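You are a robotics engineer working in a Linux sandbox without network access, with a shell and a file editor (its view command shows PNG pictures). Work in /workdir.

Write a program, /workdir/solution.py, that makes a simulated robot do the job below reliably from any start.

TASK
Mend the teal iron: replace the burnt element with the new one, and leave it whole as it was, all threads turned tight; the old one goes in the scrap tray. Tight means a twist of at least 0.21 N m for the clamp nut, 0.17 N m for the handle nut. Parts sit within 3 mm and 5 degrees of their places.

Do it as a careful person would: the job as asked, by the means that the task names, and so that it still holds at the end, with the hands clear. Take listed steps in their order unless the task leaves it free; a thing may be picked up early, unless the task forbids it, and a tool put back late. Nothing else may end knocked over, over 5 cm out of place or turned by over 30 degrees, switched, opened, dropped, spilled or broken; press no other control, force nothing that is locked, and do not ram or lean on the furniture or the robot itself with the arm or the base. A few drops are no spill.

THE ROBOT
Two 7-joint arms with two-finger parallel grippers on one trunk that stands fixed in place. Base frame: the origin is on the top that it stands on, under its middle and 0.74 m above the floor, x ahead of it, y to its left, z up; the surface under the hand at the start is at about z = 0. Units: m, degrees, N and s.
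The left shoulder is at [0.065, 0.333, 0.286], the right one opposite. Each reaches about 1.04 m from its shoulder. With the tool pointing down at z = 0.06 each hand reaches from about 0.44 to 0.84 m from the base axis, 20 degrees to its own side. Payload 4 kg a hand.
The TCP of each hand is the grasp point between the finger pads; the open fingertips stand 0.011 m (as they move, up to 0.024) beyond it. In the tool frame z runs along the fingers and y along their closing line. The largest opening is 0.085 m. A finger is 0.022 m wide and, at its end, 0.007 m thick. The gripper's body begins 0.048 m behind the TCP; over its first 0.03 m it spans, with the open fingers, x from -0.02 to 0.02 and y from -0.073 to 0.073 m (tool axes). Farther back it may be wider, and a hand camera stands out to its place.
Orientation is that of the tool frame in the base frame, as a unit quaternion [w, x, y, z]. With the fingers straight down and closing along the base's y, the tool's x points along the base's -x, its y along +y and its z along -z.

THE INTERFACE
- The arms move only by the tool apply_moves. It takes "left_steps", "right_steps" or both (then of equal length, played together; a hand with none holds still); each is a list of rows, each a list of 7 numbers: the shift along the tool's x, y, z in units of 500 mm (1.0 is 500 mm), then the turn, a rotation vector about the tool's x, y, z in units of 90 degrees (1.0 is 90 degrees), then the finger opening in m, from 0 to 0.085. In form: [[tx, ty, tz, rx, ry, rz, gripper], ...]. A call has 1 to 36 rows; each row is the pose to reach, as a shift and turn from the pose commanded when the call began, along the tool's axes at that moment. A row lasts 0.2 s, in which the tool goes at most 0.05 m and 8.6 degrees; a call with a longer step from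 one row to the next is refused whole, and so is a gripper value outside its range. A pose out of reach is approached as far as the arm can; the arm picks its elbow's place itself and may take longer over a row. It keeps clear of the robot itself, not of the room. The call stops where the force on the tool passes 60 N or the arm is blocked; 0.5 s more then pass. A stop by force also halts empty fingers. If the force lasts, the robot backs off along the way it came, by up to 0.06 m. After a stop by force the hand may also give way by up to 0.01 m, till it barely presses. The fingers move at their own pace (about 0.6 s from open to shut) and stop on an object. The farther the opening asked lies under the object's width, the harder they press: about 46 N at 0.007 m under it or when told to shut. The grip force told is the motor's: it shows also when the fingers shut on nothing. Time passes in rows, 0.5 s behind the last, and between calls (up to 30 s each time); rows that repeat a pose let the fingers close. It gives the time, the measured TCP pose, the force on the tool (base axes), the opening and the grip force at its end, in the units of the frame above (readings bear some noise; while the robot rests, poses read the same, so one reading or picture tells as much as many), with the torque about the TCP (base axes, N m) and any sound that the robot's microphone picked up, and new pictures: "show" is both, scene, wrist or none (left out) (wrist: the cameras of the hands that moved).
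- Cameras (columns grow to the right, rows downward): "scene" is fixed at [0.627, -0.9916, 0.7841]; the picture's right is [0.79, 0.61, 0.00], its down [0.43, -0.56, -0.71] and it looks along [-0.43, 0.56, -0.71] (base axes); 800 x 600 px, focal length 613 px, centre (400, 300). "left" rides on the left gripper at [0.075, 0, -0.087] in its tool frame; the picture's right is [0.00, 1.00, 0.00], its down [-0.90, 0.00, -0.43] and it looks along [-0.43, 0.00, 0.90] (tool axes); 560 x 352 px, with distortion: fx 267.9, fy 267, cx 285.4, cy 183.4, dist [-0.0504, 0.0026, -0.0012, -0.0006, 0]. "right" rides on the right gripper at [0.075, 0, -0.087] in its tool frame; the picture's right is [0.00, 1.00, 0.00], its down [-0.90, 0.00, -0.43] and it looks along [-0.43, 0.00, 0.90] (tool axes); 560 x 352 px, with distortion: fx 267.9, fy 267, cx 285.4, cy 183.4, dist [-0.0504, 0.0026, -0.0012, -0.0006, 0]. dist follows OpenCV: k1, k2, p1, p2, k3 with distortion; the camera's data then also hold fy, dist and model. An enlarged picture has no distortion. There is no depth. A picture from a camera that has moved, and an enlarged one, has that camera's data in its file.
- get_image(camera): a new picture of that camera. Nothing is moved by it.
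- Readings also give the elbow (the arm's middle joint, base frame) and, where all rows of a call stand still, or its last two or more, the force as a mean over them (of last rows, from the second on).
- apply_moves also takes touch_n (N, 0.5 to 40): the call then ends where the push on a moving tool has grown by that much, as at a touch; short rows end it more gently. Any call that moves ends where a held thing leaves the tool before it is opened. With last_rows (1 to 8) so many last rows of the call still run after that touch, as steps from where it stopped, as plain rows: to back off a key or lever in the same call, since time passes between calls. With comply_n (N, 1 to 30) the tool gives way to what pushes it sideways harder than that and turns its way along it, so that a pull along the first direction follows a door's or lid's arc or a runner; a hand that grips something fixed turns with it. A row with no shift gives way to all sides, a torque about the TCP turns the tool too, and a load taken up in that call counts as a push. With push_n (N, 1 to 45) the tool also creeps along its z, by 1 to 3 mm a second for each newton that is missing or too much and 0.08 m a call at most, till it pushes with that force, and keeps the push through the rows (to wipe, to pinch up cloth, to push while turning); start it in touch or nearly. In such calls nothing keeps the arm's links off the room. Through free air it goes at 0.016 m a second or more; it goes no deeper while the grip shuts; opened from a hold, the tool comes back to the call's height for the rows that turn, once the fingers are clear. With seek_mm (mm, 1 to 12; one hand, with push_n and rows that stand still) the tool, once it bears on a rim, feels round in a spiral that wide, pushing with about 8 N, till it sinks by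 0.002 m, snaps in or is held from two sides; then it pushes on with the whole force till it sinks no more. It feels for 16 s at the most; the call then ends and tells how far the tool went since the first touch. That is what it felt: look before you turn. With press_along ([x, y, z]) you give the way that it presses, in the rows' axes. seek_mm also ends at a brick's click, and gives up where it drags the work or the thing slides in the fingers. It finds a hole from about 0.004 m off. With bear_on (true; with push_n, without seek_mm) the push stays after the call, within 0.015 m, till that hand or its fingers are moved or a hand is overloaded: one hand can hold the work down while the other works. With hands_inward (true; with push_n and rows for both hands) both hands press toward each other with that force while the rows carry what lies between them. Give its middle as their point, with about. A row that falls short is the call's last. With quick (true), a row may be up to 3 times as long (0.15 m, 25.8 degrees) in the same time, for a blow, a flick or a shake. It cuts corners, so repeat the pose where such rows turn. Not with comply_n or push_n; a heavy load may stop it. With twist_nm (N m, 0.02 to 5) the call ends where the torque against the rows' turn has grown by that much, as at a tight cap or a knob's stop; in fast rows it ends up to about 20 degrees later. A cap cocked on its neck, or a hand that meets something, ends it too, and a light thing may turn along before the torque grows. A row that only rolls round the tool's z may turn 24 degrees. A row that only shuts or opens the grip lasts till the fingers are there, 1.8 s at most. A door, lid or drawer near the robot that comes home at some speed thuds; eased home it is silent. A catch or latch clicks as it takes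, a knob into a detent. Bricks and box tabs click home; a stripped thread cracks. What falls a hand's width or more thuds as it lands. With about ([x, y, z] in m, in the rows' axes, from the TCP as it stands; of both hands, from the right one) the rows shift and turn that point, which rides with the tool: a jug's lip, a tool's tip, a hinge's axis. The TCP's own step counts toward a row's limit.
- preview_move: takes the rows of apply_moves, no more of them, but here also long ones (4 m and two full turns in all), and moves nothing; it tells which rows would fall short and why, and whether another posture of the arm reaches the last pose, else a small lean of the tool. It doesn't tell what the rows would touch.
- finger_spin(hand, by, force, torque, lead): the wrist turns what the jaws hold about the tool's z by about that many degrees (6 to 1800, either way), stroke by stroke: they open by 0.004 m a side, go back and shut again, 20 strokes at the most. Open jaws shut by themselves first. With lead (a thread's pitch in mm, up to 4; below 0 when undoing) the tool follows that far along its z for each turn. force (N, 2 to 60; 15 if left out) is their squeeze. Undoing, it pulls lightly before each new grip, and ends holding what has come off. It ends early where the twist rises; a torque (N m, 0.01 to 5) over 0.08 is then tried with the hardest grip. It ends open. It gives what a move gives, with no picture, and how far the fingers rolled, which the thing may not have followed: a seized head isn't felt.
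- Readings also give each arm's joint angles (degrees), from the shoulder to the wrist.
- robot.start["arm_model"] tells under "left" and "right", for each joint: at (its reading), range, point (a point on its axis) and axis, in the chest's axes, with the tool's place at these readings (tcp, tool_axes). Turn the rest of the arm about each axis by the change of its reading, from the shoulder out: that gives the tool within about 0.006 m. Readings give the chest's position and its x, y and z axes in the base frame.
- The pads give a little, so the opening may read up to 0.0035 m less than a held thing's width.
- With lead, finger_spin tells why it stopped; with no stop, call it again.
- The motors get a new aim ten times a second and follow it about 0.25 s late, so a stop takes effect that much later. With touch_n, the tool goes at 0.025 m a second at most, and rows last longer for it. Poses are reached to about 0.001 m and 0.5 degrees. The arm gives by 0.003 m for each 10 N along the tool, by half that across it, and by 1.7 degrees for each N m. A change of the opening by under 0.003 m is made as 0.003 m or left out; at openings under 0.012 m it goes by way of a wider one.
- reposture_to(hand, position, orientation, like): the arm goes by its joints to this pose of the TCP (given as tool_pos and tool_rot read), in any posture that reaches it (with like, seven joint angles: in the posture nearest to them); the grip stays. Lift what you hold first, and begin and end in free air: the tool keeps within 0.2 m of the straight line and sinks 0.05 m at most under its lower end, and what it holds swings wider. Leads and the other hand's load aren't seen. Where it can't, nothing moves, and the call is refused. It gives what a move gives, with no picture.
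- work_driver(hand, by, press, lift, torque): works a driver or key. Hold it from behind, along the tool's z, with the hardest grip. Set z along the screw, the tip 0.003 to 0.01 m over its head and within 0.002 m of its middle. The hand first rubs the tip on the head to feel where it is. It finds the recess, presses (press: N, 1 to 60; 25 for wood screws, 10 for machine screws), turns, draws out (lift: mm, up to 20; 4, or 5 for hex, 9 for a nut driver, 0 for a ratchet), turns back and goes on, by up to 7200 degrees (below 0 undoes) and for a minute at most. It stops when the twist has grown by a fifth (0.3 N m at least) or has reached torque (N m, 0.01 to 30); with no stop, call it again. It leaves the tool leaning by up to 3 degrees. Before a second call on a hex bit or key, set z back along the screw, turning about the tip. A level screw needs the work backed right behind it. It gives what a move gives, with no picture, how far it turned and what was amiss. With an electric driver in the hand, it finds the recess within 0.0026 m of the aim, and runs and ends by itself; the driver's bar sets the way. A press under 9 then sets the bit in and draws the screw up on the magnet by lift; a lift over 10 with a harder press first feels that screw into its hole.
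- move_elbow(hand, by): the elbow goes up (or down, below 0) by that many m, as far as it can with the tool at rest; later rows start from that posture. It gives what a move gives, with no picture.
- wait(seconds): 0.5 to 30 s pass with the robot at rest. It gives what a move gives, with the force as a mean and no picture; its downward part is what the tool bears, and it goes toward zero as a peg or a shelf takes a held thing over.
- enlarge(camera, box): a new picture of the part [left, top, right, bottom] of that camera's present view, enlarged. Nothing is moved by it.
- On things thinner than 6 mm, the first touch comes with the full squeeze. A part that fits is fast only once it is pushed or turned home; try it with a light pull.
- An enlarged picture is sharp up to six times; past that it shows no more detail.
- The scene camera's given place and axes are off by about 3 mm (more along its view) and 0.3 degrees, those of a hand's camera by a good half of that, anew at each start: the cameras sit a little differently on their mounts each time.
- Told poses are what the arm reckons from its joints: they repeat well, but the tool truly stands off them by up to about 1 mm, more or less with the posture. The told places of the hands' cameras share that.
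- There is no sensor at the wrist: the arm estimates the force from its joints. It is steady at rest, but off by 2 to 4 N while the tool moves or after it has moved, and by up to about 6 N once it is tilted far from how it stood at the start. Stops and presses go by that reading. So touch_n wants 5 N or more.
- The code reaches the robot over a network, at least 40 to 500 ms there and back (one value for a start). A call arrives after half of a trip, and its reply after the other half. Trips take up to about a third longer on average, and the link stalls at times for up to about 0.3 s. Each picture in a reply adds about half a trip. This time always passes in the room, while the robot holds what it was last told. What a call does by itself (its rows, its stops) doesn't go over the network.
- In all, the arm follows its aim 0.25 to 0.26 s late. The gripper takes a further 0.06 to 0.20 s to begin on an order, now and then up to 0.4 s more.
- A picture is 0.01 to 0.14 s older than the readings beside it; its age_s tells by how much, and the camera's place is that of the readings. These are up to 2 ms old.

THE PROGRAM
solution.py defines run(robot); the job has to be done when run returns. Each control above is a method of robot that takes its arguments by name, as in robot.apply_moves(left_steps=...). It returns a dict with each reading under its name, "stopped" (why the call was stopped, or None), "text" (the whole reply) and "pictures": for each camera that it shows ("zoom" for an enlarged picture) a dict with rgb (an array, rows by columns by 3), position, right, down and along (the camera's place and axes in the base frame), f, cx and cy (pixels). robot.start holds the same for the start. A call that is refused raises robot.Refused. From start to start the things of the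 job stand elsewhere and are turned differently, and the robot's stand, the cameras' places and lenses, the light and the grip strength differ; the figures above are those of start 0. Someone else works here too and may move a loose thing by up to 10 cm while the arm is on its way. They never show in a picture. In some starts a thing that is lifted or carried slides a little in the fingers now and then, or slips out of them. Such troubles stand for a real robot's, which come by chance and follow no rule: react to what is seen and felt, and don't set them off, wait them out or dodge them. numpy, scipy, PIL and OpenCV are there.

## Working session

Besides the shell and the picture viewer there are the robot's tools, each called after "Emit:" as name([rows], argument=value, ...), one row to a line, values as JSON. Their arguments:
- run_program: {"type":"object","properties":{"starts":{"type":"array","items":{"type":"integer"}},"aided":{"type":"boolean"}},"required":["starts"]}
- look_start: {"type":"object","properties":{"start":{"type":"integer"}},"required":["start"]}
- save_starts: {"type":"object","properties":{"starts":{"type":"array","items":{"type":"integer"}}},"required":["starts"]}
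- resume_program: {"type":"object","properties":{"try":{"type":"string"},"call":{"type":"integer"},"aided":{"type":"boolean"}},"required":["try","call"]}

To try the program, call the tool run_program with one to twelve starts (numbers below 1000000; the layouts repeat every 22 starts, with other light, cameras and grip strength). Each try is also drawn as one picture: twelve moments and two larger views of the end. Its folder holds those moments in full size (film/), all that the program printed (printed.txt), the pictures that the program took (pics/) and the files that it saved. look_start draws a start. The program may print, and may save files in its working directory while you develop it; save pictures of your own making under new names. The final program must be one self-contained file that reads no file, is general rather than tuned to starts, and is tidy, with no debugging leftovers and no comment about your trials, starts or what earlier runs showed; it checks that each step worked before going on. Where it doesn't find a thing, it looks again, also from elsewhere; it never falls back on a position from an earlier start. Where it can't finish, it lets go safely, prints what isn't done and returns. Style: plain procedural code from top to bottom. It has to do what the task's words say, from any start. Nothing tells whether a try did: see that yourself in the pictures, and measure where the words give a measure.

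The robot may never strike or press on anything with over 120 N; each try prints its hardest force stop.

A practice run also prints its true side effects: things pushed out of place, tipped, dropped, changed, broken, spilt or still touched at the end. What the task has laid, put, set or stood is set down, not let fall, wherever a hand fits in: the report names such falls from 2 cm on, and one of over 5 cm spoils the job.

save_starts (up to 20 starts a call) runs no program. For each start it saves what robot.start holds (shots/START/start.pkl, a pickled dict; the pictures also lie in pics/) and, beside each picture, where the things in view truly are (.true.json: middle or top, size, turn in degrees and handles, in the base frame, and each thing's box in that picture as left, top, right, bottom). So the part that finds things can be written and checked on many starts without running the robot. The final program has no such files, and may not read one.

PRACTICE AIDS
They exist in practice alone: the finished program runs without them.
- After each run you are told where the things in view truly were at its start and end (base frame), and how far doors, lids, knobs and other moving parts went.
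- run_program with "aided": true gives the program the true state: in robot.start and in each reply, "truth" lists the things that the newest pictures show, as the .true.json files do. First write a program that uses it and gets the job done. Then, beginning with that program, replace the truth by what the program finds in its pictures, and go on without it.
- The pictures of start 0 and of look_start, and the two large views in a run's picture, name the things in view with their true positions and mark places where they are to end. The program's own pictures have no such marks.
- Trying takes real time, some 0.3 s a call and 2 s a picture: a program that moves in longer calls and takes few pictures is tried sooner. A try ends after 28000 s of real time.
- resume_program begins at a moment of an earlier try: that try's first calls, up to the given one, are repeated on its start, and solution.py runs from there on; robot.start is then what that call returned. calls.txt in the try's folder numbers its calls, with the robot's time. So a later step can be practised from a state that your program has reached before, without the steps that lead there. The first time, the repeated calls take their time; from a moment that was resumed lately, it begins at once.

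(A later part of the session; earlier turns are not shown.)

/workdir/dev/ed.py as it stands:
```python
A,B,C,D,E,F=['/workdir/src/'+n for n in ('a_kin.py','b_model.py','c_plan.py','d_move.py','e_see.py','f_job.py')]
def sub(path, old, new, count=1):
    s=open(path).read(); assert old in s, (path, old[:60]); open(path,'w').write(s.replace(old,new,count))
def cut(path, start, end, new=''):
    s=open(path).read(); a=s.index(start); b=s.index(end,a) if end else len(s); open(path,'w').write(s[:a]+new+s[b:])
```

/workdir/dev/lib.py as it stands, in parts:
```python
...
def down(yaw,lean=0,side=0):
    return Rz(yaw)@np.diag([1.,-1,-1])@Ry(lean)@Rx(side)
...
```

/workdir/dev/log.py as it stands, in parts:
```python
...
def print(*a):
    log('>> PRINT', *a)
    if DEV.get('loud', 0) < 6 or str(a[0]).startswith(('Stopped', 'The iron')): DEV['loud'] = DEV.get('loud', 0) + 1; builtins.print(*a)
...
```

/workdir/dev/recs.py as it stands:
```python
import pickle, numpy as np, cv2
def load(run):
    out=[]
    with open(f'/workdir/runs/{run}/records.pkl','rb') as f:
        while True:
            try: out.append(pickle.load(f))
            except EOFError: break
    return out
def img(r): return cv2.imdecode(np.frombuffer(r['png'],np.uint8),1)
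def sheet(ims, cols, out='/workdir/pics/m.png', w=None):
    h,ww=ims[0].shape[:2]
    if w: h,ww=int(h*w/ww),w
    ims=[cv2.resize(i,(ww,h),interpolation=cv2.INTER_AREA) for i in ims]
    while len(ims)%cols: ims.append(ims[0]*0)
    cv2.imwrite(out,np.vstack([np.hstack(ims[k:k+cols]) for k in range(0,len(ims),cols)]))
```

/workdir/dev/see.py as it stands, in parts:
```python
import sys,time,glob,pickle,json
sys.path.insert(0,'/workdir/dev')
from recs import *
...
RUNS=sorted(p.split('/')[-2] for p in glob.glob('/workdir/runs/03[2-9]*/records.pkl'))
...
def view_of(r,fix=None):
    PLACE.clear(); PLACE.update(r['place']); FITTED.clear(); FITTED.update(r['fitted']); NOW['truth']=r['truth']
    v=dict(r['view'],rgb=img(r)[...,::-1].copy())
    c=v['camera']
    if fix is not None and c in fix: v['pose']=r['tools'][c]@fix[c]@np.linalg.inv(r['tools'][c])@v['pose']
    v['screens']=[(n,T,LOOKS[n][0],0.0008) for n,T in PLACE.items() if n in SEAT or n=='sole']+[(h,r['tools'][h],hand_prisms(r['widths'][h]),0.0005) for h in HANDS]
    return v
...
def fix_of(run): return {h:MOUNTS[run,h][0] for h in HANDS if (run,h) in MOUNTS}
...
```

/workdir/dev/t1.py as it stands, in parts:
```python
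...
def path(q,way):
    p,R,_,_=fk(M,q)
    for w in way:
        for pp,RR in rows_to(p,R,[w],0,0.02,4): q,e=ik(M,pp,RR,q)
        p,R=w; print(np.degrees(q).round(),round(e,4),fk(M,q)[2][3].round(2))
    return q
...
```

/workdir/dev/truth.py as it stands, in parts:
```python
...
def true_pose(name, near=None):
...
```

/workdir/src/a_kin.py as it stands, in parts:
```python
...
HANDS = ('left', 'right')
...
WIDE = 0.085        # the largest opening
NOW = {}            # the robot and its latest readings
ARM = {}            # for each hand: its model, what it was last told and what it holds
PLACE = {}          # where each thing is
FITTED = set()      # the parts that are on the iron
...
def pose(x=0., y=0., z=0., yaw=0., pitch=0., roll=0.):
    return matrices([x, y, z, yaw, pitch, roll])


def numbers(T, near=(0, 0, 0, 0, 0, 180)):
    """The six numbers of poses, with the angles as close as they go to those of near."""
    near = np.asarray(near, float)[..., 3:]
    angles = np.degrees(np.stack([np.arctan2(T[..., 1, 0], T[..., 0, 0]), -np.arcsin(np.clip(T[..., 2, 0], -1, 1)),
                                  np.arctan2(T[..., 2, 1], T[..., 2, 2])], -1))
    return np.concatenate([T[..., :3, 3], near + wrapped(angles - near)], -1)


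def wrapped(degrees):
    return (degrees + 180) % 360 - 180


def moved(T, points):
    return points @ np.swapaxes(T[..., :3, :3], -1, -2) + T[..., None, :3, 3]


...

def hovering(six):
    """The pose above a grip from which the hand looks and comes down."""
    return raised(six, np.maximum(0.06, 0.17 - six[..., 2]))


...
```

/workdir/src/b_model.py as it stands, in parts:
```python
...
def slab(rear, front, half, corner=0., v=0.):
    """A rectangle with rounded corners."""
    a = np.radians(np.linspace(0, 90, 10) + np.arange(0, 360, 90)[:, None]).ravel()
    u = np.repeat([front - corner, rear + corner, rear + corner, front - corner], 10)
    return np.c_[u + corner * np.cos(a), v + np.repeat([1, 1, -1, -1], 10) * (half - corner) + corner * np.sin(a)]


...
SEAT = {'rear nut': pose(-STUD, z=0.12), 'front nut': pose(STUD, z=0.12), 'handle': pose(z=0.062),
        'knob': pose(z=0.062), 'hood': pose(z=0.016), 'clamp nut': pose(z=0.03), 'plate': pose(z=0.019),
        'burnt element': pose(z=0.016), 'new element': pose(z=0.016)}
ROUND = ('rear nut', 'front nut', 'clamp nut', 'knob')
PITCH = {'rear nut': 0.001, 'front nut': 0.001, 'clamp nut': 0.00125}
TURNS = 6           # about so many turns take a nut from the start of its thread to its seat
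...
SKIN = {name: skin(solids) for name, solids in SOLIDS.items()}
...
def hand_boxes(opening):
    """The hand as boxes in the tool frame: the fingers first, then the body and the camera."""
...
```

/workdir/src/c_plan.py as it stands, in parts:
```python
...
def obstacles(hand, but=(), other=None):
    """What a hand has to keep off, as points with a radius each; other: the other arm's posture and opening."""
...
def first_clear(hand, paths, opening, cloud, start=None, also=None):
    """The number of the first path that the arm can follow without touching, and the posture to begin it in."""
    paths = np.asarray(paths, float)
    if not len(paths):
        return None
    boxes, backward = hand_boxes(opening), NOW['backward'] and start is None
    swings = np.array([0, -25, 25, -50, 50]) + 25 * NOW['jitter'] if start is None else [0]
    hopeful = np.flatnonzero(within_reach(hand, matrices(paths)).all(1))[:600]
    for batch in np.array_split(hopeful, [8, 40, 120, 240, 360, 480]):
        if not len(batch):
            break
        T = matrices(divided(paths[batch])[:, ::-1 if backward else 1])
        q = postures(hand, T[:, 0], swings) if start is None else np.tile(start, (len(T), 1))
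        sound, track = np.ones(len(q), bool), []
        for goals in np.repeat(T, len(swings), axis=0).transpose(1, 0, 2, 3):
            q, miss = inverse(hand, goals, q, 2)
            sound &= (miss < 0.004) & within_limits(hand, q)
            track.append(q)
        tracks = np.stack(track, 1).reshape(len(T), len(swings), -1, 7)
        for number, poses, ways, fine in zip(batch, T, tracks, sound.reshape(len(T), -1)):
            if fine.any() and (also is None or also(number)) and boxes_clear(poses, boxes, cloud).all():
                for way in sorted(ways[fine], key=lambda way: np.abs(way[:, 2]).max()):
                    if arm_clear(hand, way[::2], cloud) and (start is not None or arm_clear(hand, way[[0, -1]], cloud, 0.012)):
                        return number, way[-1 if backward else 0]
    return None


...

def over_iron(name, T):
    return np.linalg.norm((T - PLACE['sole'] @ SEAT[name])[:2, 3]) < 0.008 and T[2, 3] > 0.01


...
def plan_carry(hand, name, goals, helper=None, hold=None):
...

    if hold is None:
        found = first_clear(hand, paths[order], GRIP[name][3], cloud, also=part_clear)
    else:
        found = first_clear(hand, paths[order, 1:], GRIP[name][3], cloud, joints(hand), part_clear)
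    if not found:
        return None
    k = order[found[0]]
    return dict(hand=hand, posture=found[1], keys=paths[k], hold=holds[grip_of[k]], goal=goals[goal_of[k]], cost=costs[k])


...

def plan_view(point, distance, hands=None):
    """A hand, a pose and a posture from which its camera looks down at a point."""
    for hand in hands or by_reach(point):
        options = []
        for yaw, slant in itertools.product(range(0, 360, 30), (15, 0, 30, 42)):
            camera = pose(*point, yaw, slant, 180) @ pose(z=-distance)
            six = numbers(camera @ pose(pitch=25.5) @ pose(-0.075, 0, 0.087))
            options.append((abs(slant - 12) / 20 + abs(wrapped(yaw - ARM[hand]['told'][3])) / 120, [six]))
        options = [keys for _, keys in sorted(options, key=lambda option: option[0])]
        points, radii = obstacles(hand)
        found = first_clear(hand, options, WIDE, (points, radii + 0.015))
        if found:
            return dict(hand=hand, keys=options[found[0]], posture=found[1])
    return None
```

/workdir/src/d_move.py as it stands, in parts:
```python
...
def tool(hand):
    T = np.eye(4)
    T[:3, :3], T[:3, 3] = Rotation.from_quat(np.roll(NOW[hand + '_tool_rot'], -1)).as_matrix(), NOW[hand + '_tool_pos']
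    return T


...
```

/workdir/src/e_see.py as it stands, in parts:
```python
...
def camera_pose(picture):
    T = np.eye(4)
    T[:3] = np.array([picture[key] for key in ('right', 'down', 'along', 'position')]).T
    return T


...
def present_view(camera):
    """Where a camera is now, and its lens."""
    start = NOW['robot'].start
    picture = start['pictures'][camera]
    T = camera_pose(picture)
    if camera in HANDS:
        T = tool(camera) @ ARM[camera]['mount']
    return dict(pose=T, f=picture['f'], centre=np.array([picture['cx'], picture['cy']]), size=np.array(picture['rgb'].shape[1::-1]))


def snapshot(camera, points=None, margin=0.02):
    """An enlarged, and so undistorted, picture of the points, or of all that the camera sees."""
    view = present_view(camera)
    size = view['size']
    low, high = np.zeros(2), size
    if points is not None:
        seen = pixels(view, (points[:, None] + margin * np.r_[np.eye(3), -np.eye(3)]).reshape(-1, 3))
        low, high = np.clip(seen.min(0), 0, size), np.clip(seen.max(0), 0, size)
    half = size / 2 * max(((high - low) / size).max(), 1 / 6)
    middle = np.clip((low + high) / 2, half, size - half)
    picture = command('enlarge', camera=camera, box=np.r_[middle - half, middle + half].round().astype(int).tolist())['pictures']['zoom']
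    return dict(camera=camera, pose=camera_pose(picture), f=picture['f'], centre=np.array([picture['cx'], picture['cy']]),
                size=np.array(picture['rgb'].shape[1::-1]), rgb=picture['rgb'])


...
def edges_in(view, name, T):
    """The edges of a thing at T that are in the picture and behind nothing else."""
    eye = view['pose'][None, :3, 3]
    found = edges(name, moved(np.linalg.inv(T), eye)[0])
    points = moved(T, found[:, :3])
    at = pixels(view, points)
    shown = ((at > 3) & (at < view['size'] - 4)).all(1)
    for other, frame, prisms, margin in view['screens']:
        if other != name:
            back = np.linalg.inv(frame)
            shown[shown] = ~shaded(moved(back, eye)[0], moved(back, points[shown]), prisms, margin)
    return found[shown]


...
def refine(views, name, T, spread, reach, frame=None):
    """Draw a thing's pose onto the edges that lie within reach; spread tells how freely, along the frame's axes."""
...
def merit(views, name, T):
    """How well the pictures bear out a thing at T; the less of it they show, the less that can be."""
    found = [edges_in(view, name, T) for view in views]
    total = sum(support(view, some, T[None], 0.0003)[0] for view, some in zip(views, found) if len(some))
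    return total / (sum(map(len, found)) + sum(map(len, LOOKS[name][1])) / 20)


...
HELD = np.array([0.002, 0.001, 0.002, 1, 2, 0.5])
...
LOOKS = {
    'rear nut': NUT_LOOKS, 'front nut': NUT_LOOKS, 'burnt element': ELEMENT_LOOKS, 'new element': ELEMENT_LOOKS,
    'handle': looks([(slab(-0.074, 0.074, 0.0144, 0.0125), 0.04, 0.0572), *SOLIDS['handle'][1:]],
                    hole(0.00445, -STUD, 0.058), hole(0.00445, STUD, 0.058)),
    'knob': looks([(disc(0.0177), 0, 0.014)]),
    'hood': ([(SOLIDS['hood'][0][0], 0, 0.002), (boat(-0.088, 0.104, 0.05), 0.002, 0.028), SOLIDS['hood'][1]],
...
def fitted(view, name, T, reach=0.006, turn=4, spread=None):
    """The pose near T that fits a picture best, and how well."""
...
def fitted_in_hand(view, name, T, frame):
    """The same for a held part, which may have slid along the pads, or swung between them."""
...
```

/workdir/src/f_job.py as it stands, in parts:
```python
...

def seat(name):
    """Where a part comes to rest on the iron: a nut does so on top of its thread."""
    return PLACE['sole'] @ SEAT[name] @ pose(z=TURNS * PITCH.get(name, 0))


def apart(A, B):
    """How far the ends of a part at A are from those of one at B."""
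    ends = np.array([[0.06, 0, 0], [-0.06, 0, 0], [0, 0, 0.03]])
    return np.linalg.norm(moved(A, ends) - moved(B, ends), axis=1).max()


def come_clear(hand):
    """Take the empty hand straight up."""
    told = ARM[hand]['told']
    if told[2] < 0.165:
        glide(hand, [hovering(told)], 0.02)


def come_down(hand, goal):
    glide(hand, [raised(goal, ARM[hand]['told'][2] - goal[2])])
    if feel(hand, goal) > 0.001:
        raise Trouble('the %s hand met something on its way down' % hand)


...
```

View /workdir/pics/m.png

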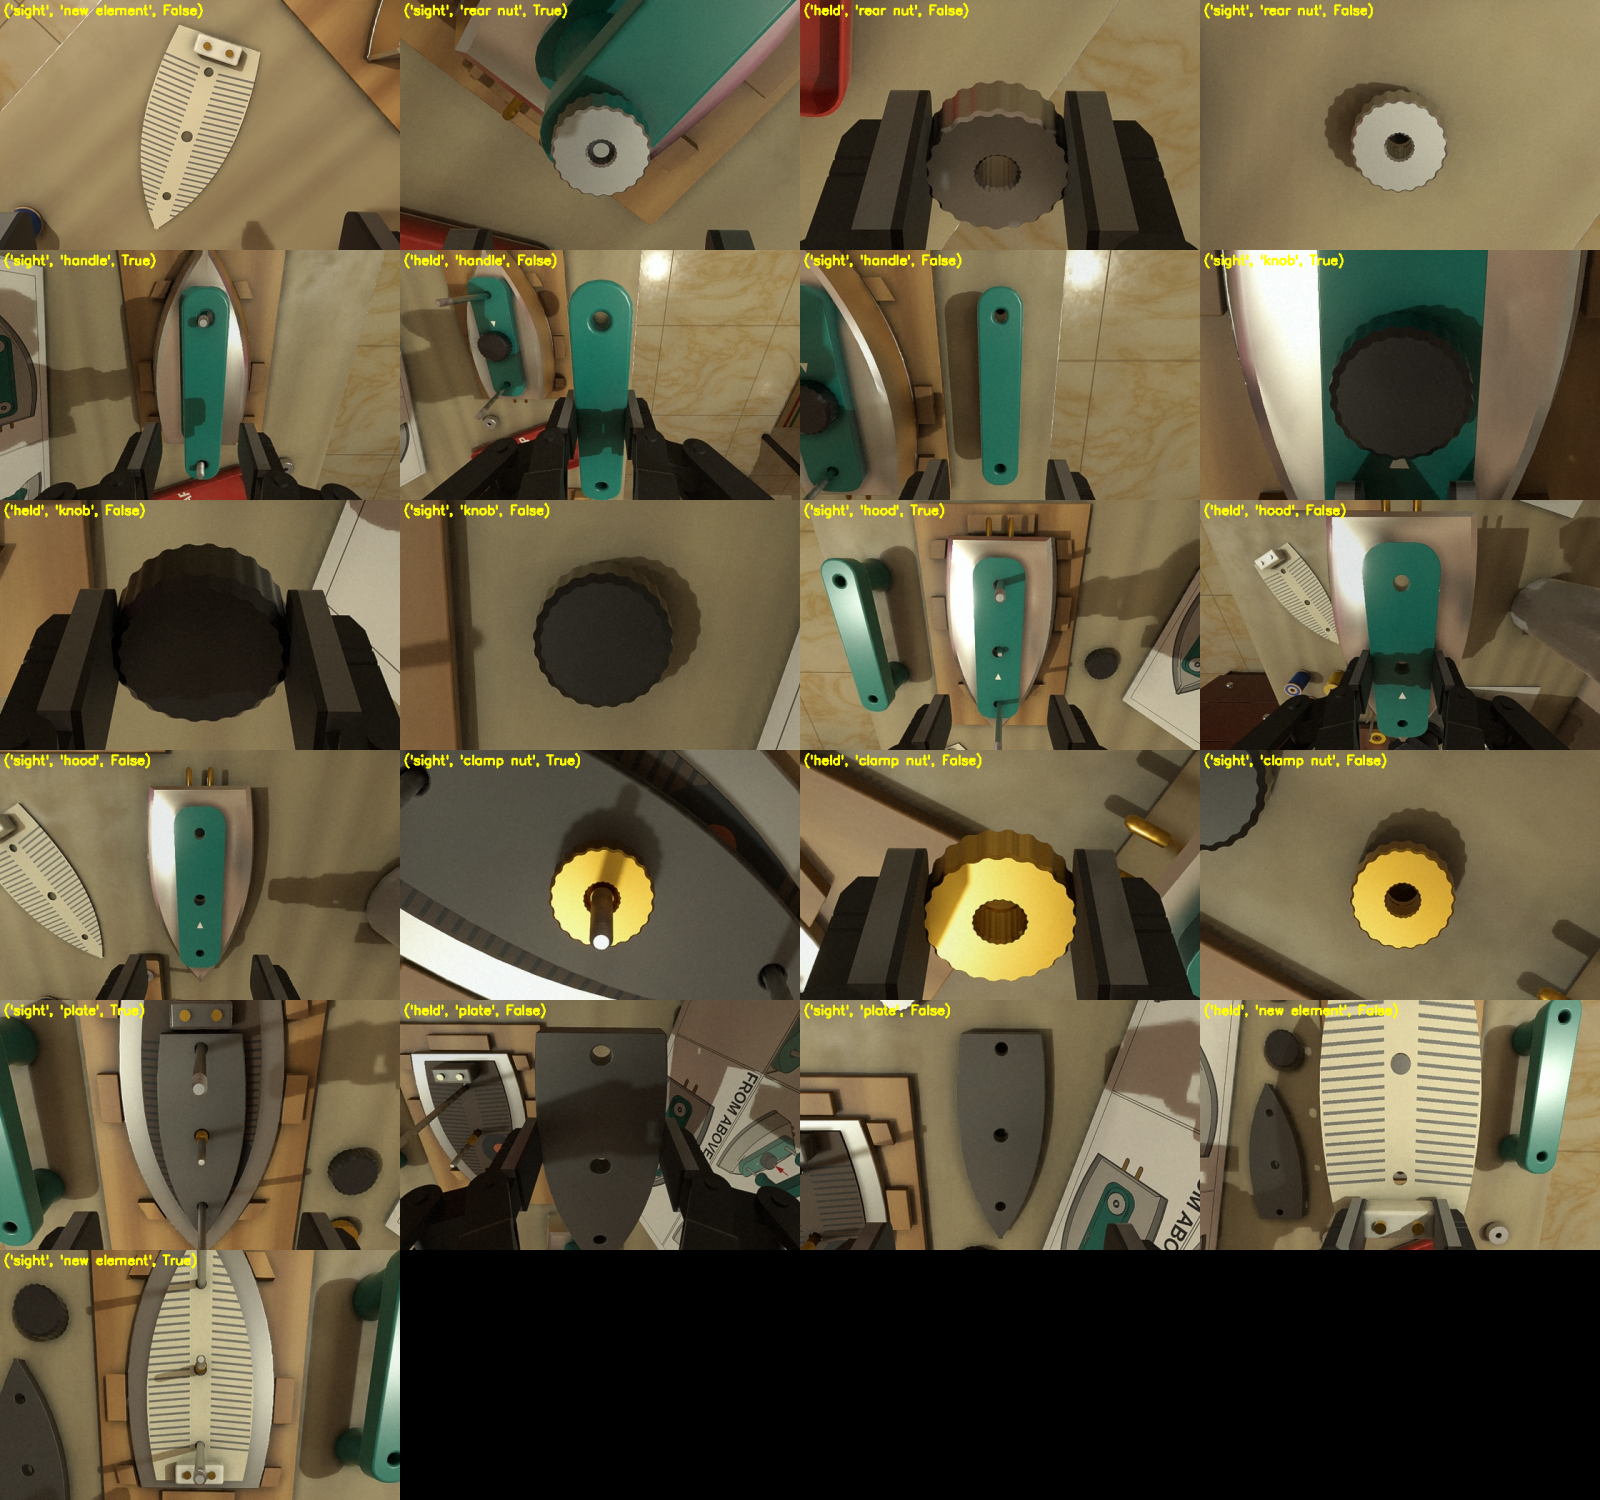

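```bash
cd /workdir/runs; grep -H "MOVED\|PRINT" 03[2-3]*/log.txt | cut -c1-200; echo; grep -H ">> held" 03[2-3]*/log.txt | awk '{print}' | python3 -c "
import sys,re
for l in sys.stdin:
    v=[float(x) for x in re.search(r'\[(.*?)\]',l).group(1).split()]
    if max(map(abs,v))>2.2 or 'tilt 0' not in l: print(l.strip()[:150])
"; sed -n 1,12p 033_start23/calls.txt | cut -c1-200; ls 033_start23
```

```text
032_start12/log.txt:>> PRINT the right hand was stopped: stopped in row 4 (right hand): the held thing left the tool; the commanded pose is now the measured one
032_start12/log.txt:>> PRINT Stopped, as the knob has slipped out of the fingers. Not done: take the knob off; take the hood off; take the clamp nut off; take the plate off; scrap the burnt element; f
032_start3/log.txt:>> PRINT the handle has slipped out of the fingers
033_start23/log.txt:>> PRINT The iron is mended.
033_start24/log.txt:>> PRINT the handle has slipped out of the fingers
033_start24/log.txt:>> PRINT the knob does not come up
033_start24/log.txt:>> PRINT the hood has slipped out of the fingers
033_start24/log.txt:>> PRINT the fingers did not close on the knob
033_start24/log.txt:>> PRINT Stopped, as no free way for the left arm. Not done: fit the front nut; fit the rear nut.
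033_start25/log.txt:>> PRINT The iron is mended.
033_start28/log.txt:>> PRINT the handle has slipped out of the fingers
033_start30/log.txt:>> PRINT the burnt element clings to the plate
033_start30/log.txt:>> PRINT the new element does not go home
033_start30/log.txt:>> PRINT the fingers did not close on the plate
033_start30/log.txt:>> PRINT the hood has slipped out of the fingers
033_start30/log.txt:>> PRINT Stopped, as no free way for the left arm. Not done: fit the front nut; fit the rear nut.
033_start31/log.txt:>> PRINT the new element does not go home
033_start31/log.txt:>> PRINT Stopped, as no free way for the left arm. Not done: fit the front nut; fit the rear nut.
033_start32/log.txt:>> PRINT the new element has slid in the fingers
033_start32/log.txt:>> PRINT the fingers did not close on the new element
033_start32/log.txt:>> PRINT The iron is mended.
033_start34/log.txt:>> PRINT Stopped, as no free way for the left arm. Not done: fit the clamp nut; fit the hood; fit the knob; fit the handle; fit the front nut; fit the rear nut.
033_start35/log.txt:>> PRINT the hood found no rest where it should
033_start35/log.txt:>> PRINT the new element does not go home
033_start35/log.txt:>> PRINT Stopped, as no way to bring the plate to the iron. Not done: fit the plate; fit the clamp nut; fit the hood; fit the knob; fit the handle; fit the front nut; fit the rear 
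033_start40/log.txt:>> PRINT Stopped, as no free way for the left arm. Not done: fit the clamp nut; fit the hood; fit the knob; fit the handle; fit the front nut; fit the rear nut.
033_start41/log.txt:>> PRINT Stopped, as the right arm was stopped: stopped (right hand): the arm was blocked (upper arm on something outside); the commanded pose is now the measured one. Not done: ta
033_start43/log.txt:>> PRINT The iron is mended.

032_start3/log.txt:>> held knob slide [ 0.6  0.4 -0. ] tilt 1 yaw 1 w 0.036
032_start3/log.txt:>> held burnt element slide [1.1 0.2 0.5] tilt 1 yaw 0 w 0.036
033_start24/log.txt:>> held knob slide [-0.2  0.1  1.2] tilt 4 yaw 0 w 0.036
033_start24/log.txt:>> held plate slide [-0.8 -0.3  0.4] tilt 1 yaw 0 w 0.0584
033_start24/log.txt:>> held new element slide [-0.5  0.6 -0.4] tilt 1 yaw 0 w 0.036
033_start24/log.txt:>> held clamp nut slide [ 0.3 -0.9 -0.2] tilt 1 yaw 48 w 0.0271
033_start25/log.txt:>> held knob slide [ 2.1 -0.3 -0. ] tilt 1 yaw 0 w 0.036
033_start25/log.txt:>> held knob slide [ 1.5  0.6 -0.1] tilt 1 yaw 0 w 0.036
033_start28/log.txt:>> held burnt element slide [ 1.  -0.7  3.8] tilt 3 yaw 0 w 0.0359
033_start28/log.txt:>> held new element slide [ 0.5 -0.8  3.2] tilt 2 yaw 0 w 0.0359
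033_start28/log.txt:>> held hood slide [0.5 0.5 3.8] tilt 1 yaw 0 w 0.0421
033_start30/log.txt:>> held knob slide [-0.4  0.2  1.1] tilt 1 yaw 0 w 0.0359
033_start30/log.txt:>> held plate slide [-0.1 -0.3  1. ] tilt 2 yaw 0 w 0.0581
033_start32/log.txt:>> held new element slide [-6.3 -0.2  6. ] tilt 2 yaw 0 w 0.0149
033_start32/log.txt:>> held plate slide [ 0.3 -0.2  3.7] tilt 5 yaw 0 w 0.0581
033_start32/log.txt:>> held front nut slide [ 0.3 -0.  -0.5] tilt 1 yaw -3 w 0.0247
033_start34/log.txt:>> held knob slide [-0.6 -0.3 -0.3] tilt 1 yaw 0 w 0.036
033_start35/log.txt:>> held hood slide [-0.4  0.1  5.6] tilt 1 yaw 0 w 0.042
033_start40/log.txt:>> held hood slide [-1.6 -0.1  5.6] tilt 1 yaw 0 w 0.042
033_start43/log.txt:>> held knob slide [ 0.2 -0.5 -0.1] tilt 1 yaw 0 w 0.036
033_start43/log.txt:>> held rear nut slide [-0.6 -0.6 -1.3] tilt 1 yaw -4 w 0.0248
1 1.4 s apply_moves
2 1.5 s enlarge
3 2.7 s apply_moves
4 2.7 s enlarge
5 3.7 s apply_moves
6 3.8 s enlarge
7 5.3 s apply_moves
8 5.4 s enlarge
9 6.6 s apply_moves
10 6.7 s enlarge
11 7.8 s apply_moves
12 7.9 s enlarge
calls.txt
film
film.png
log.txt
pics
printed.txt
records.pkl
solution.py
start.pkl
```

```bash
cd /workdir/runs; for r in 033_start24 033_start28 033_start30 033_start31 033_start34 033_start35 033_start40 033_start41 032_start12 032_start3; do if grep -q "slipped out" $r/log.txt; then echo == $r; grep -B7 -m2 "PRINT the .* slipped" $r/log.txt | cut -c1-260; fi; done
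```

```text
== 033_start24
206 [579] l apply1  p[0.2002, -0.3414, 0.1818] a[90.0, -0.0, 180.0] F[1.3, -1.0, 0.8] T0.14 w0.0416 q[78, 62, 1, 26, -1, 92, -168]  
   truth handle [0.201, -0.343, 0.091] 89.0 0 off [ 1. -2.  0.]
208 [580] l apply1  p[0.2004, -0.3425, 0.1818] a[89.0, -0.0, 180.0] F[0.6, 0.0, 0.2] T0.12 w0.0416 q[78, 62, 1, 26, -1, 92, -167]  
209 [583] l apply4 {'touch_n': 6} p[0.201, -0.3428, 0.1215] a[89.0, -0.0, 180.0] F[0.4, 0.3, 1.3] T0.09 w0.0416 q[78, 63, 1, 34, -1, 82, -167]  
210 [585] l apply1  p[0.201, -0.3428, 0.1217] a[89.0, -0.0, 180.0] F[1.1, 1.2, 0.2] T0.08 w0.029 q[78, 63, 1, 34, -1, 82, -167]  
## [585] lift handle
211 [587] l apply5 {'touch_n': 10} p[0.201, -0.3433, 0.1609] a[89.0, 0.0, 180.0] F[0.7, 0.6, 0.2] T0.04 w0.0 q[78, 62, 2, 30, -1, 88, -167] row 3 (left hand): the held thing left the tool 
>> PRINT the handle has slipped out of the fingers
--
658 [1581] l apply1  p[0.3401, -0.1105, 0.1704] a[-90.0, 0.0, 180.0] F[0.3, -1.2, 0.6] T-0.04 w0.0541 q[57, 36, -1, 82, 1, 62, 32]  
   truth hood [0.34, -0.107, 0.023] 90.0 0 off [0. 0. 0.]
660 [1582] l apply1  p[0.3401, -0.1105, 0.1704] a[-90.0, 0.0, 180.0] F[0.1, -1.2, 0.7] T-0.04 w0.0541 q[57, 36, -1, 82, 1, 62, 32]  
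661 [1587] l apply6 {'touch_n': 6} p[0.3398, -0.1102, 0.0584] a[-90.0, 0.0, 180.0] F[0.6, -0.1, 0.1] T0.04 w0.0535 q[57, 45, -1, 89, 1, 46, 31]  
662 [1589] l apply1  p[0.3401, -0.1107, 0.0588] a[-90.0, 0.0, 180.0] F[0.1, -0.9, 0.3] T0.1 w0.0419 q[57, 45, -1, 89, 1, 46, 31]  
## [1589] lift hood
663 [1591] l apply8 {'touch_n': 10} p[0.3399, -0.1108, 0.1006] a[-90.0, -0.0, 180.0] F[-0.5, -0.6, 0.8] T0.02 w0.0185 q[57, 41, -1, 87, 0, 52, 32] row 3 (left hand): the held thing left the tool 
>> PRINT the hood has slipped out of the fingers
== 033_start28
626 [1739] r apply1  p[0.2493, -0.7735, 0.17] a[-90.0, 0.0, 180.0] F[0.0, -1.5, -1.0] T-0.03 w0.0421 q[-66, 31, 2, 91, -1, 58, -22]  
   truth handle [0.25, -0.773, 0.029] 90.0 0 off [0. 0. 0.]
628 [1741] r apply1  p[0.2493, -0.7735, 0.17] a[-90.0, 0.0, 180.0] F[0.1, -1.5, -1.0] T-0.03 w0.0421 q[-66, 31, 2, 91, -1, 58, -22]  
629 [1746] r apply6 {'touch_n': 6} p[0.25, -0.7733, 0.0599] a[-90.0, 0.0, 180.0] F[-0.1, -1.5, 0.1] T0.12 w0.0421 q[-66, 41, 1, 98, -1, 42, -22]  
630 [1748] r apply1  p[0.2499, -0.7732, 0.0597] a[-90.0, 0.0, 180.0] F[-0.1, -1.1, 0.1] T0.08 w0.0289 q[-66, 41, 1, 98, -1, 42, -22]  
## [1748] lift handle
631 [1751] r apply8 {'touch_n': 10} p[0.2499, -0.7736, 0.1066] a[-90.0, 0.0, 180.0] F[0.5, -2.1, -1.1] T-0.07 w0.0 q[-66, 36, 1, 96, -1, 48, -22] row 3 (right hand): the held thing left the tool 
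>> PRINT the handle has slipped out of the fingers
== 033_start30
725 [1732] l apply1  p[0.0899, -0.1332, 0.1701] a[30.0, 0.0, 180.0] F[0.4, 1.7, 1.7] T-0.02 w0.0543 q[71, 31, -23, 94, 14, 57, -128]  
   truth hood [0.093, -0.131, 0.023] 30.0 0 off [0. 0. 0.]
727 [1733] l apply1  p[0.0899, -0.1332, 0.1701] a[30.0, 0.0, 180.0] F[0.5, 1.6, 1.7] T-0.01 w0.0543 q[71, 31, -23, 94, 14, 57, -128]  
728 [1738] l apply6 {'touch_n': 6} p[0.0896, -0.1331, 0.0585] a[30.0, 0.0, 180.0] F[-0.5, 3.2, 2.7] T0.01 w0.0543 q[74, 41, -19, 101, 19, 41, -132]  
729 [1740] l apply1  p[0.0896, -0.1329, 0.0589] a[30.0, 0.0, 180.0] F[-0.3, 3.6, 2.9] T-0.01 w0.0421 q[74, 41, -19, 101, 19, 41, -132]  
## [1740] lift hood
730 [1746] l apply8 {'touch_n': 10} p[0.0893, -0.1332, 0.2042] a[30.0, 0.0, 180.0] F[-2.6, 2.1, 2.5] T-0.28 w0.0316 q[70, 29, -24, 91, 13, 63, -127] row 8 (left hand): the held thing left the tool ['heard: thud']
>> PRINT the hood has slipped out of the fingers
== 032_start12
== 032_start3
514 [1188] r apply1  p[0.377, -0.3472, 0.1702] a[135.0, 0.0, 180.0] F[0.1, 0.1, 0.3] T0.07 w0.0424 q[-5, 12, -2, 122, 1, 46, 138]  
   truth handle [0.377, -0.347, 0.029] 135.0 0 off [0. 0. 0.]
516 [1189] r apply1  p[0.377, -0.3472, 0.1701] a[135.0, 0.0, 180.0] F[0.0, 0.1, 0.1] T0.08 w0.0424 q[-5, 12, -2, 122, 1, 46, 138]  
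517 [1194] r apply6 {'touch_n': 6} p[0.377, -0.3469, 0.0596] a[135.0, 0.0, 180.0] F[0.1, 1.1, -1.2] T0.18 w0.0424 q[-5, 28, -2, 130, 3, 23, 136]  
518 [1196] r apply1  p[0.3769, -0.3469, 0.0598] a[135.0, 0.0, 180.0] F[-0.3, 1.8, -1.3] T0.17 w0.0288 q[-5, 28, -2, 130, 3, 23, 136]  
## [1196] lift handle
519 [1199] r apply8 {'touch_n': 10} p[0.3763, -0.347, 0.1234] a[135.0, 0.0, 180.0] F[2.6, -0.1, 1.6] T0.0 w0.0 q[-5, 18, -2, 126, 1, 36, 138] row 4 (right hand): the held thing left the tool 
>> PRINT the handle has slipped out of the fingers
```

```bash
cd /workdir && cp -r src /tmp/src_before_vision && cat > /tmp/e1.py <<'E'
import sys; sys.path.insert(0,'/workdir/dev')
from ed import *
# ---- a_kin
sub(A,'''def hovering(six):''','''def apart(A, B):
    """How far the ends of a part at A are from those of one at B."""
    ends = np.array([[0.06, 0, 0], [-0.06, 0, 0], [0, 0, 0.03]])
    return np.linalg.norm(moved(A, ends) - moved(B, ends), axis=1).max()


def hovering(six):''')
# ---- planner
sub(C,'''    """The number of the first path that the arm can follow without touching, and the posture to begin it in."""''',
'''    """The number of the first path that the arm can follow without touching, and its first and last posture."""''')
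sub(C,"return number, way[-1 if backward else 0]","return (number, *way[[-1, 0] if backward else [0, -1]])")
sub(C,"    return dict(hand=hand, posture=found[1], keys=paths[k], hold=holds[grip_of[k]], goal=goals[goal_of[k]], cost=costs[k])",
"    return dict(hand=hand, posture=found[1], last=found[2], keys=paths[k], hold=holds[grip_of[k]],\n                goal=goals[goal_of[k]], cost=costs[k])")
sub(C,'''def over_iron(name, T):
    return np.linalg.norm((T - PLACE['sole'] @ SEAT[name])[:2, 3]) < 0.008 and T[2, 3] > 0.01
''','''def seat(name):
    """Where a part comes to rest on the iron: a nut does so on top of its thread."""
    return PLACE['sole'] @ SEAT[name] @ pose(z=TURNS * PITCH.get(name, 0))


def upright(T):
    return T[2, 2] > 0.85


def over_iron(name, T):
    return np.linalg.norm((T - seat(name))[:2, 3]) < 0.008 and T[2, 3] > 0.01 and upright(T)


def at_home(name):
    """Whether a part is on the iron and all the way down."""
    if name in ROUND:
        return name in FITTED and PLACE[name][2, 3] < seat(name)[2, 3] + 0.006
    return name in FITTED and min(apart(PLACE[name], seat(name) @ pose(yaw=yaw)) for yaw in (0, 180 * (name == 'handle'))) < 0.005


def in_tray(name, T):
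    return (np.abs(moved(np.linalg.inv(PLACE['tray']) @ T, SKIN[name])).max(0) < [0.104, 0.054, 0.03]).all()
''')
cut(C,'def plan_view(',None,'''def plan_view(hand, point, distance, turn=0):
    """A pose and a posture from which a hand's camera looks down at a point."""
    options = []
    for yaw, slant in itertools.product(range(0, 360, 30), (15, 0, 30, 42)):
        camera = pose(*point, yaw, slant, 180) @ pose(z=-distance)
        six = numbers(camera @ np.linalg.inv(ARM[hand]['mount']) @ pose())
        options.append((abs(slant - 12) / 20 + abs(wrapped(yaw - ARM[hand]['told'][3] - turn)) / 120, [six]))
    options = [keys for _, keys in sorted(options, key=lambda option: option[0])]
    points, radii = obstacles(hand)
    found = first_clear(hand, options, WIDE, (points, radii + 0.015))
    return found and dict(hand=hand, keys=options[found[0]], posture=found[1])
''')
sub(C,"six = numbers(camera @ np.linalg.inv(ARM[hand]['mount']) @ pose())","six = numbers(camera @ pose(pitch=25.5) @ pose(-0.075, 0, 0.087))")
# ---- seeing
sub(E,'''    return dict(camera=camera, pose=camera_pose(picture), f=picture['f'], centre=np.array([picture['cx'], picture['cy']]),
                size=np.array(picture['rgb'].shape[1::-1]), rgb=picture['rgb'])
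''','''    T = camera_pose(picture)
    if camera in HANDS:
        T[:3, 3] += tool(camera)[:3, :3] @ ARM[camera]['shift']
    return dict(camera=camera, pose=T, f=picture['f'], centre=np.array([picture['cx'], picture['cy']]),
                size=np.array(picture['rgb'].shape[1::-1]), rgb=picture['rgb'], screens=screens())


def screens():
    """What may hide an edge from a camera: the hands and the parts, each with its pose, prisms and margin."""
    found = [(name, T, LOOKS[name][0], 0.0008) for name, T in PLACE.items() if name in SEAT or name == 'sole']
    for hand in HANDS:
        prisms = [(slab(a[0], b[0], (b[1] - a[1]) / 2, v=(a[1] + b[1]) / 2)[::10], a[2], b[2])
                  for a, b in hand_boxes(NOW[hand + '_gripper_width'])[:7]]
        found.append((hand, tool(hand), prisms, 0.0005))
    return found
''')
sub(E,"        if other != name:\n","        if other != name and not (name == 'nuts' and other in PITCH):\n")
E
python /tmp/e1.py; cd dev; cat > z.py <<'E'
from see import *
for run in RUNS[int(sys.argv[1])::2]:
    R=load(run); fix=fix_of(run)
    for i,r in enumerate(R):
        n=r['name']
        if r['kind']!='held' or r['view']['camera'] not in fix or n in ROUND: continue
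        v=view_of(r,fix); T0=PLACE[n]; Tt,t=true_pose(n); fr=r['tools'][v['camera']]
        m,T=fitted_in_hand(v,n,T0,fr); T1=refine([v],n,T0,HELD,0.002,fr); m1=merit([v],n,T1)
        dtr=(np.linalg.inv(T0)@Tt)[:3,3]*1000 if Tt is not None else np.zeros(3)
        f=lambda T:numbers(np.linalg.inv(T0)@T,(0,)*6)*[1000,1000,1000,1,1,1]
        if apart(T,T1)>0.001 or np.abs(dtr).max()>2.2 or apart(T,T0)>0.003: print(run[4:],i,n,'%.2f'%m,f(T).round(1),'| %.2f'%m1,f(T1).round(1),'| truth',dtr.round(1),t and t['tilt'],flush=True)
E
(python z.py 0 > /tmp/z0.txt 2>&1 & python z.py 1 > /tmp/z1.txt 2>&1; wait); cat /tmp/z0.txt /tmp/z1.txt
```

```text
start23 80 handle 0.39 [-5.4 -0.7  4.3 -0.5  4.6  0. ] | 0.31 [-0.4 -0.1  0.7 -0.2  0.5  0.1] | truth [ 0.3 -0.4  0.2] 0
start25 58 new element 0.62 [ 1.   1.4  1.3  0.1  0.1 -0.1] | 0.26 [-1.   0.3  0.9  0.1 -0.5 -0. ] | truth [ 0.7  0.1 -0.2] 0
start30 87 plate 0.74 [ 0.1 -0.  -1.3 -0.1  1.9  0.2] | 0.74 [ 0.2 -0.  -1.3 -0.1  1.8  0.2] | truth [-0.4 -0.3 -1. ] 2
start30 130 hood 0.66 [-0.7 -0.8  0.5 -0.1  2.1 -0.1] | 0.62 [-0.8 -0.8  1.6 -0.1  0.6 -0. ] | truth [ 0.1 -1.3  0.8] 0
start32 42 handle 0.70 [ 1.5 -0.1  1.2  0.4 -0.3  0.1] | 0.63 [ 2.4 -0.3 -0.9 -0.3 -1.5 -0.1] | truth [-0.1  0.  -0.2] 0
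start32 65 plate 0.78 [ 1.8  0.1  0.7  0.1  0.2 -0. ] | 0.41 [-0.2  0.1  1.1  0.  -0.9 -0. ] | truth [ 0.2  0.2 -0.7] 0
start32 71 burnt element 0.59 [-0.9 -0.7  2.1 -0.2 -0.   0.3] | 0.40 [-0.8  0.3  1.   0.6  0.5  0.4] | truth [-0.9 -0.2  0.7] 0
start32 76 new element 0.69 [ 0.7 -2.3 -6.8  0.1  0.4 -0.5] | 0.17 [ 0.9 -0.3 -1.5  0.5  0.2 -0.7] | truth [-0.7 -0.6 -8.7] 2
start32 87 plate 0.79 [ 0.2 -0.7 -1.4 -0.1  4.9 -0.1] | 0.45 [-1.8 -0.1  0.2  0.5  2.1  0.2] | truth [-0.8 -0.2 -3.7] 5
start32 111 hood 0.66 [-0.5 -0.   2.6 -0.6  2.1 -0. ] | 0.63 [ 0.2  0.1  1.9 -0.8  0.1  0.1] | truth [-1.   0.1  0.3] 0
start32 119 handle 0.67 [ 1.2 -0.6 -0.  -0.1 -0.2  0. ] | 0.66 [ 2.  -0.7 -0.4 -0.4 -1.  -0. ] | truth [-0.4 -0.3  1.4] 0
start35 50 handle 0.72 [-1.3  0.1 -1.8 -0.1 -0.6 -0.1] | 0.72 [-2.2  0.2 -0.7 -0.   0.5 -0. ] | truth [-0.5  0.  -0.3] 0
start35 58 hood 0.70 [ 0.2 -1.6 -3.3  0.2 -0.2 -0.1] | 0.35 [ 0.5 -0.5  1.   0.1 -0.7  0. ] | truth [ 0.4  0.1 -5.6] 1
start35 86 new element 0.60 [-1.8 -1.2  2.2  0.1 -0.1  0.4] | 0.60 [-1.8 -1.1  2.2  0.1 -0.1  0.3] | truth [-0.8  0.6  0.4] 0
start3 36 hood 0.69 [ 0.8  1.   0.7 -0.3 -0.3 -0. ] | 0.66 [ 0.   1.1  1.4 -0.2 -0.5  0. ] | truth [0.2 0.2 0.1] 0
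start24 69 burnt element 0.65 [ 1.8 -0.3  0.7 -0.4 -0.2 -0.2] | 0.32 [-0.3 -0.6  0.9 -0.5 -0.7  0.5] | truth [-1.3 -0.8  0.2] 0
start24 115 hood 0.62 [-1.4 -0.5 -0.5 -0.2  2.2 -0.1] | 0.61 [ 0.5 -0.4 -0.3 -0.3 -0.7 -0. ] | truth [-0.8 -0.6  0.2] 0
start24 126 handle 0.66 [-1.5  0.3 -2.  -0.   1.8 -0. ] | 0.63 [ 1.   0.2  0.5 -0.2 -0.7  0. ] | truth [ 0.7 -0.6  1.5] 0
start28 48 handle 0.74 [ 2.1  1.2 -0.6 -0.1 -1.2  0.1] | 0.71 [ 1.   1.1  0.2 -0.1 -0.2  0. ] | truth [-0.  -0.1  0.9] 0
start28 56 hood 0.64 [-2.2  1.   2.1  0.1  1.4  0. ] | 0.63 [-0.   1.   0.4 -0.   0.2  0.1] | truth [-0.9  0.6  0.8] 0
start28 81 burnt element 0.72 [-0.9  0.3 -2.8  0.2  3.3  0. ] | 0.47 [-0.4  0.   1.3 -0.   0.3 -0.1] | truth [-0.3 -0.7 -4. ] 3
start28 87 new element 0.51 [-0.4  0.4 -3.2  0.2  2.7  0.1] | 0.51 [-0.4  0.4 -3.2  0.2  2.7  0.1] | truth [-0.8  0.8 -3.2] 2
start28 90 new element 0.66 [ 0.9  1.6  2.1  0.4 -0.3  0.1] | 0.66 [ 0.9  1.6  2.1  0.4 -0.3  0.1] | truth [-0.5  0.   0.4] 0
start28 106 hood 0.62 [-1.3  1.7 -1.6 -0.   0.6  0.1] | 0.53 [-1.   1.4 -1.1  0.1  2.1  0. ] | truth [-0.5  0.5 -3.8] 1
start31 32 handle 0.69 [-4.2  0.3 -5.5 -0.1  4.5  0. ] | 0.65 [ 1.1 -0.1 -1.3 -0.4 -0.6 -0.1] | truth [-0.6  1.  -0.5] 0
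start31 122 hood 0.69 [-1.6 -1.   0.3  0.2  0.9 -0.8] | 0.68 [-1.  -0.1  0.8  0.3  0.   0.3] | truth [-0.1  0.6  0.6] 0
start31 130 handle 0.69 [-5.2  0.5  3.  -0.2  4.9  0.1] | 0.69 [-0.  -0.  -1.  -0.1 -0.1 -0.2] | truth [0.1 0.8 0.8] 0
start34 28 handle 0.68 [ 2.   0.1 -1.7  0.4 -0.9  0. ] | 0.68 [ 2.   0.1 -1.7  0.4 -0.9  0. ] | truth [ 1.  -0.5 -0.1] 0
start40 36 hood 0.69 [ 2.7  0.2 -6.2  0.  -1.6  0.1] | 0.67 [ 0.7  0.1 -4.7  0.  -0.7  0. ] | truth [ 1.6 -0.1 -5.6] 1
start43 36 hood 0.66 [-0.6 -0.5  2.  -0.1  2.2 -0. ] | 0.64 [-0.8 -0.5  2.6 -0.   0.7 -0.1] | truth [ 1.4 -0.7  0.5] 0
start43 53 burnt element 0.61 [-0.1 -1.7  2.6 -0.6  0.  -0.2] | 0.22 [ 0.   0.5  0.1  0.4 -0.4  0.4] | truth [-0.6 -1.1 -0.3] 0
start43 72 hood 0.66 [-2.2 -0.4  2.2  0.1  0.9  0. ] | 0.65 [-0.3 -0.4  0.8 -0.   0.1 -0. ] | truth [-0.7  0.1  0. ] 0
start43 80 handle 0.69 [-0.9 -0.4 -1.1  0.2  0.8 -0.1] | 0.67 [-0.3 -0.4 -0.2  0.2  0.1 -0.1] | truth [-0.6  0.4  0.1] 0
```

```bash
cd /workdir/dev; cat > z.py <<'E'
from see import *
rows=[]
for run in RUNS[int(sys.argv[1])::2]:
    R=load(run); fix=fix_of(run)
    for i,r in enumerate(R):
        n=r['name']
        if r['kind']!='held' or r['view']['camera'] not in fix or n in ROUND: continue
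        v=view_of(r,fix); T0=PLACE[n]; Tt,t=true_pose(n); fr=r['tools'][v['camera']]
        m,T=fitted_in_hand(v,n,T0,fr); m1,T1=fitted(v,n,T0,0.003,1,np.array([.003,.003,.001,1,0,0]))
        dtr=(np.linalg.inv(T0)@Tt)[:3,3]*1000 if Tt is not None else np.zeros(3)
        f=lambda T:numbers(np.linalg.inv(T0)@T,(0,)*6)*[1000,1000,1000,1,1,1]
        if m-m1>0.04 or np.abs(dtr).max()>2.2 or t and t['tilt']>0 or apart(T1,T0)>0.003: print(run[4:],i,n,'%.2f'%m,f(T).round(1),'| %.2f'%m1,f(T1).round(1)[:4],'| truth',dtr.round(1),t and t['tilt'],flush=True)
        else: rows.append((n,*f(T1)[:4],m1))
pickle.dump(rows,open(f'/tmp/s{sys.argv[1]}.pkl','wb'))
E
(python z.py 0 > /tmp/z0.txt 2>&1 & python z.py 1 > /tmp/z1.txt 2>&1; wait); cat /tmp/z0.txt /tmp/z1.txt; python -c "
import pickle,numpy as np
np.set_printoptions(precision=2,suppress=True)
rows=sum((pickle.load(open(f'/tmp/s{k}.pkl','rb')) for k in (0,1)),[])
for n in {r[0] for r in rows}:
    a=np.array([r[1:] for r in rows if r[0]==n]); print(n,len(a),a.mean(0),a.std(0),a[:,4].min())
"
```

```text
start23 53 burnt element 0.62 [-1.7  0.4  2.1 -0.1 -0.2  0.1] | 0.38 [-0.2 -1.3  0.3 -1. ] | truth [-0.1  0.5  0.6] 0
start23 58 new element 0.61 [ 0.2 -1.7  2.  -0.6  0.4 -0.4] | 0.61 [ 0.2 -1.7  1.9 -0.7] | truth [-0.4 -0.8  0.4] 0
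start30 87 plate 0.74 [ 0.1 -0.  -1.3 -0.1  1.9  0.2] | 0.65 [ 0.6  0.5 -0.5  0.8] | truth [-0.4 -0.3 -1. ] 2
start32 71 burnt element 0.59 [-0.9 -0.7  2.1 -0.2 -0.   0.3] | 0.40 [ 2.1 -0.6  0.8 -0.7] | truth [-0.9 -0.2  0.7] 0
start32 76 new element 0.69 [ 0.7 -2.3 -6.8  0.1  0.4 -0.5] | 0.24 [ 1.3 -3.4  0.2  0.8] | truth [-0.7 -0.6 -8.7] 2
start32 87 plate 0.79 [ 0.2 -0.7 -1.4 -0.1  4.9 -0.1] | 0.40 [-1.1 -1.1  0.6 -1.1] | truth [-0.8 -0.2 -3.7] 5
start35 58 hood 0.70 [ 0.2 -1.6 -3.3  0.2 -0.2 -0.1] | 0.52 [-2.3 -1.3 -0.6 -0.6] | truth [ 0.4  0.1 -5.6] 1
start35 86 new element 0.60 [-1.8 -1.2  2.2  0.1 -0.1  0.4] | 0.58 [-1.7 -1.1  2.2  0.1] | truth [-0.8  0.6  0.4] 0
start3 53 burnt element 0.63 [ 0.3  0.1  0.4 -0.3  0.2  0.1] | 0.63 [ 0.3  0.1  0.5 -0.3] | truth [ 0.7 -0.2 -0.2] 1
start3 58 new element 0.57 [ 0.8  0.7  1.  -0.1 -0.5  0.1] | 0.42 [ 2.4  0.6  0.4 -0.9] | truth [-0.9  0.1  0.1] 0
start24 63 plate 0.69 [-0.1 -0.4 -1.   0.1  0.2  0.1] | 0.69 [-0.1 -0.4 -0.9  0.1] | truth [ 0.2 -0.3 -0.5] 1
start24 74 new element 0.66 [-0.5 -1.4  0.5 -0.2  0.7 -0.2] | 0.65 [-0.6 -1.4  0.7 -0.3] | truth [-1.1 -0.6  0.2] 1
start28 81 burnt element 0.72 [-0.9  0.3 -2.8  0.2  3.3  0. ] | 0.40 [ 1.1 -0.4  0.4  0. ] | truth [-0.3 -0.7 -4. ] 3
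start28 87 new element 0.51 [-0.4  0.4 -3.2  0.2  2.7  0.1] | 0.41 [ 0.2  0.4 -0.5  0.2] | truth [-0.8  0.8 -3.2] 2
start28 106 hood 0.62 [-1.3  1.7 -1.6 -0.   0.6  0.1] | 0.64 [-1.4  1.8 -1.6 -0. ] | truth [-0.5  0.5 -3.8] 1
start31 32 handle 0.69 [-4.2  0.3 -5.5 -0.1  4.5  0. ] | 0.65 [ 0.5  0.  -1.4 -0.3] | truth [-0.6  1.  -0.5] 0
start31 62 new element 0.71 [ 0.1 -1.5  1.2  0.  -0.3  1.2] | 0.66 [ 0.2 -1.4  1.4  0.1] | truth [ 0.3 -1.8  0.3] 0
start40 36 hood 0.69 [ 2.7  0.2 -6.2  0.  -1.6  0.1] | 0.51 [-2.2 -0.5 -1.6  0.3] | truth [ 1.6 -0.1 -5.6] 1
start43 36 hood 0.66 [-0.6 -0.5  2.  -0.1  2.2 -0. ] | 0.62 [ 1.  -0.5  1.3  0. ] | truth [ 1.4 -0.7  0.5] 0
start43 53 burnt element 0.61 [-0.1 -1.7  2.6 -0.6  0.  -0.2] | 0.53 [ 1.6 -1.1  1.1  0.1] | truth [-0.6 -1.1 -0.3] 0
hood 17 [ 0.08 -0.13  0.68 -0.07  0.67] [0.72 0.63 0.51 0.33 0.04] 0.6143365592294077
plate 20 [0.11 0.05 0.36 0.09 0.73] [0.74 0.84 0.49 0.3  0.04] 0.6491427919326991
burnt element 7 [ 0.16 -0.22  0.31 -0.03  0.62] [1.2  0.7  0.87 0.29 0.05] 0.5413200771370564
handle 19 [ 0.15 -0.1  -0.36 -0.02  0.7 ] [0.78 0.65 0.63 0.22 0.03] 0.6239518050181998
new element 7 [-0.43  0.26  1.09  0.03  0.63] [1.18 1.05 0.84 0.29 0.04] 0.5524719797657931
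```

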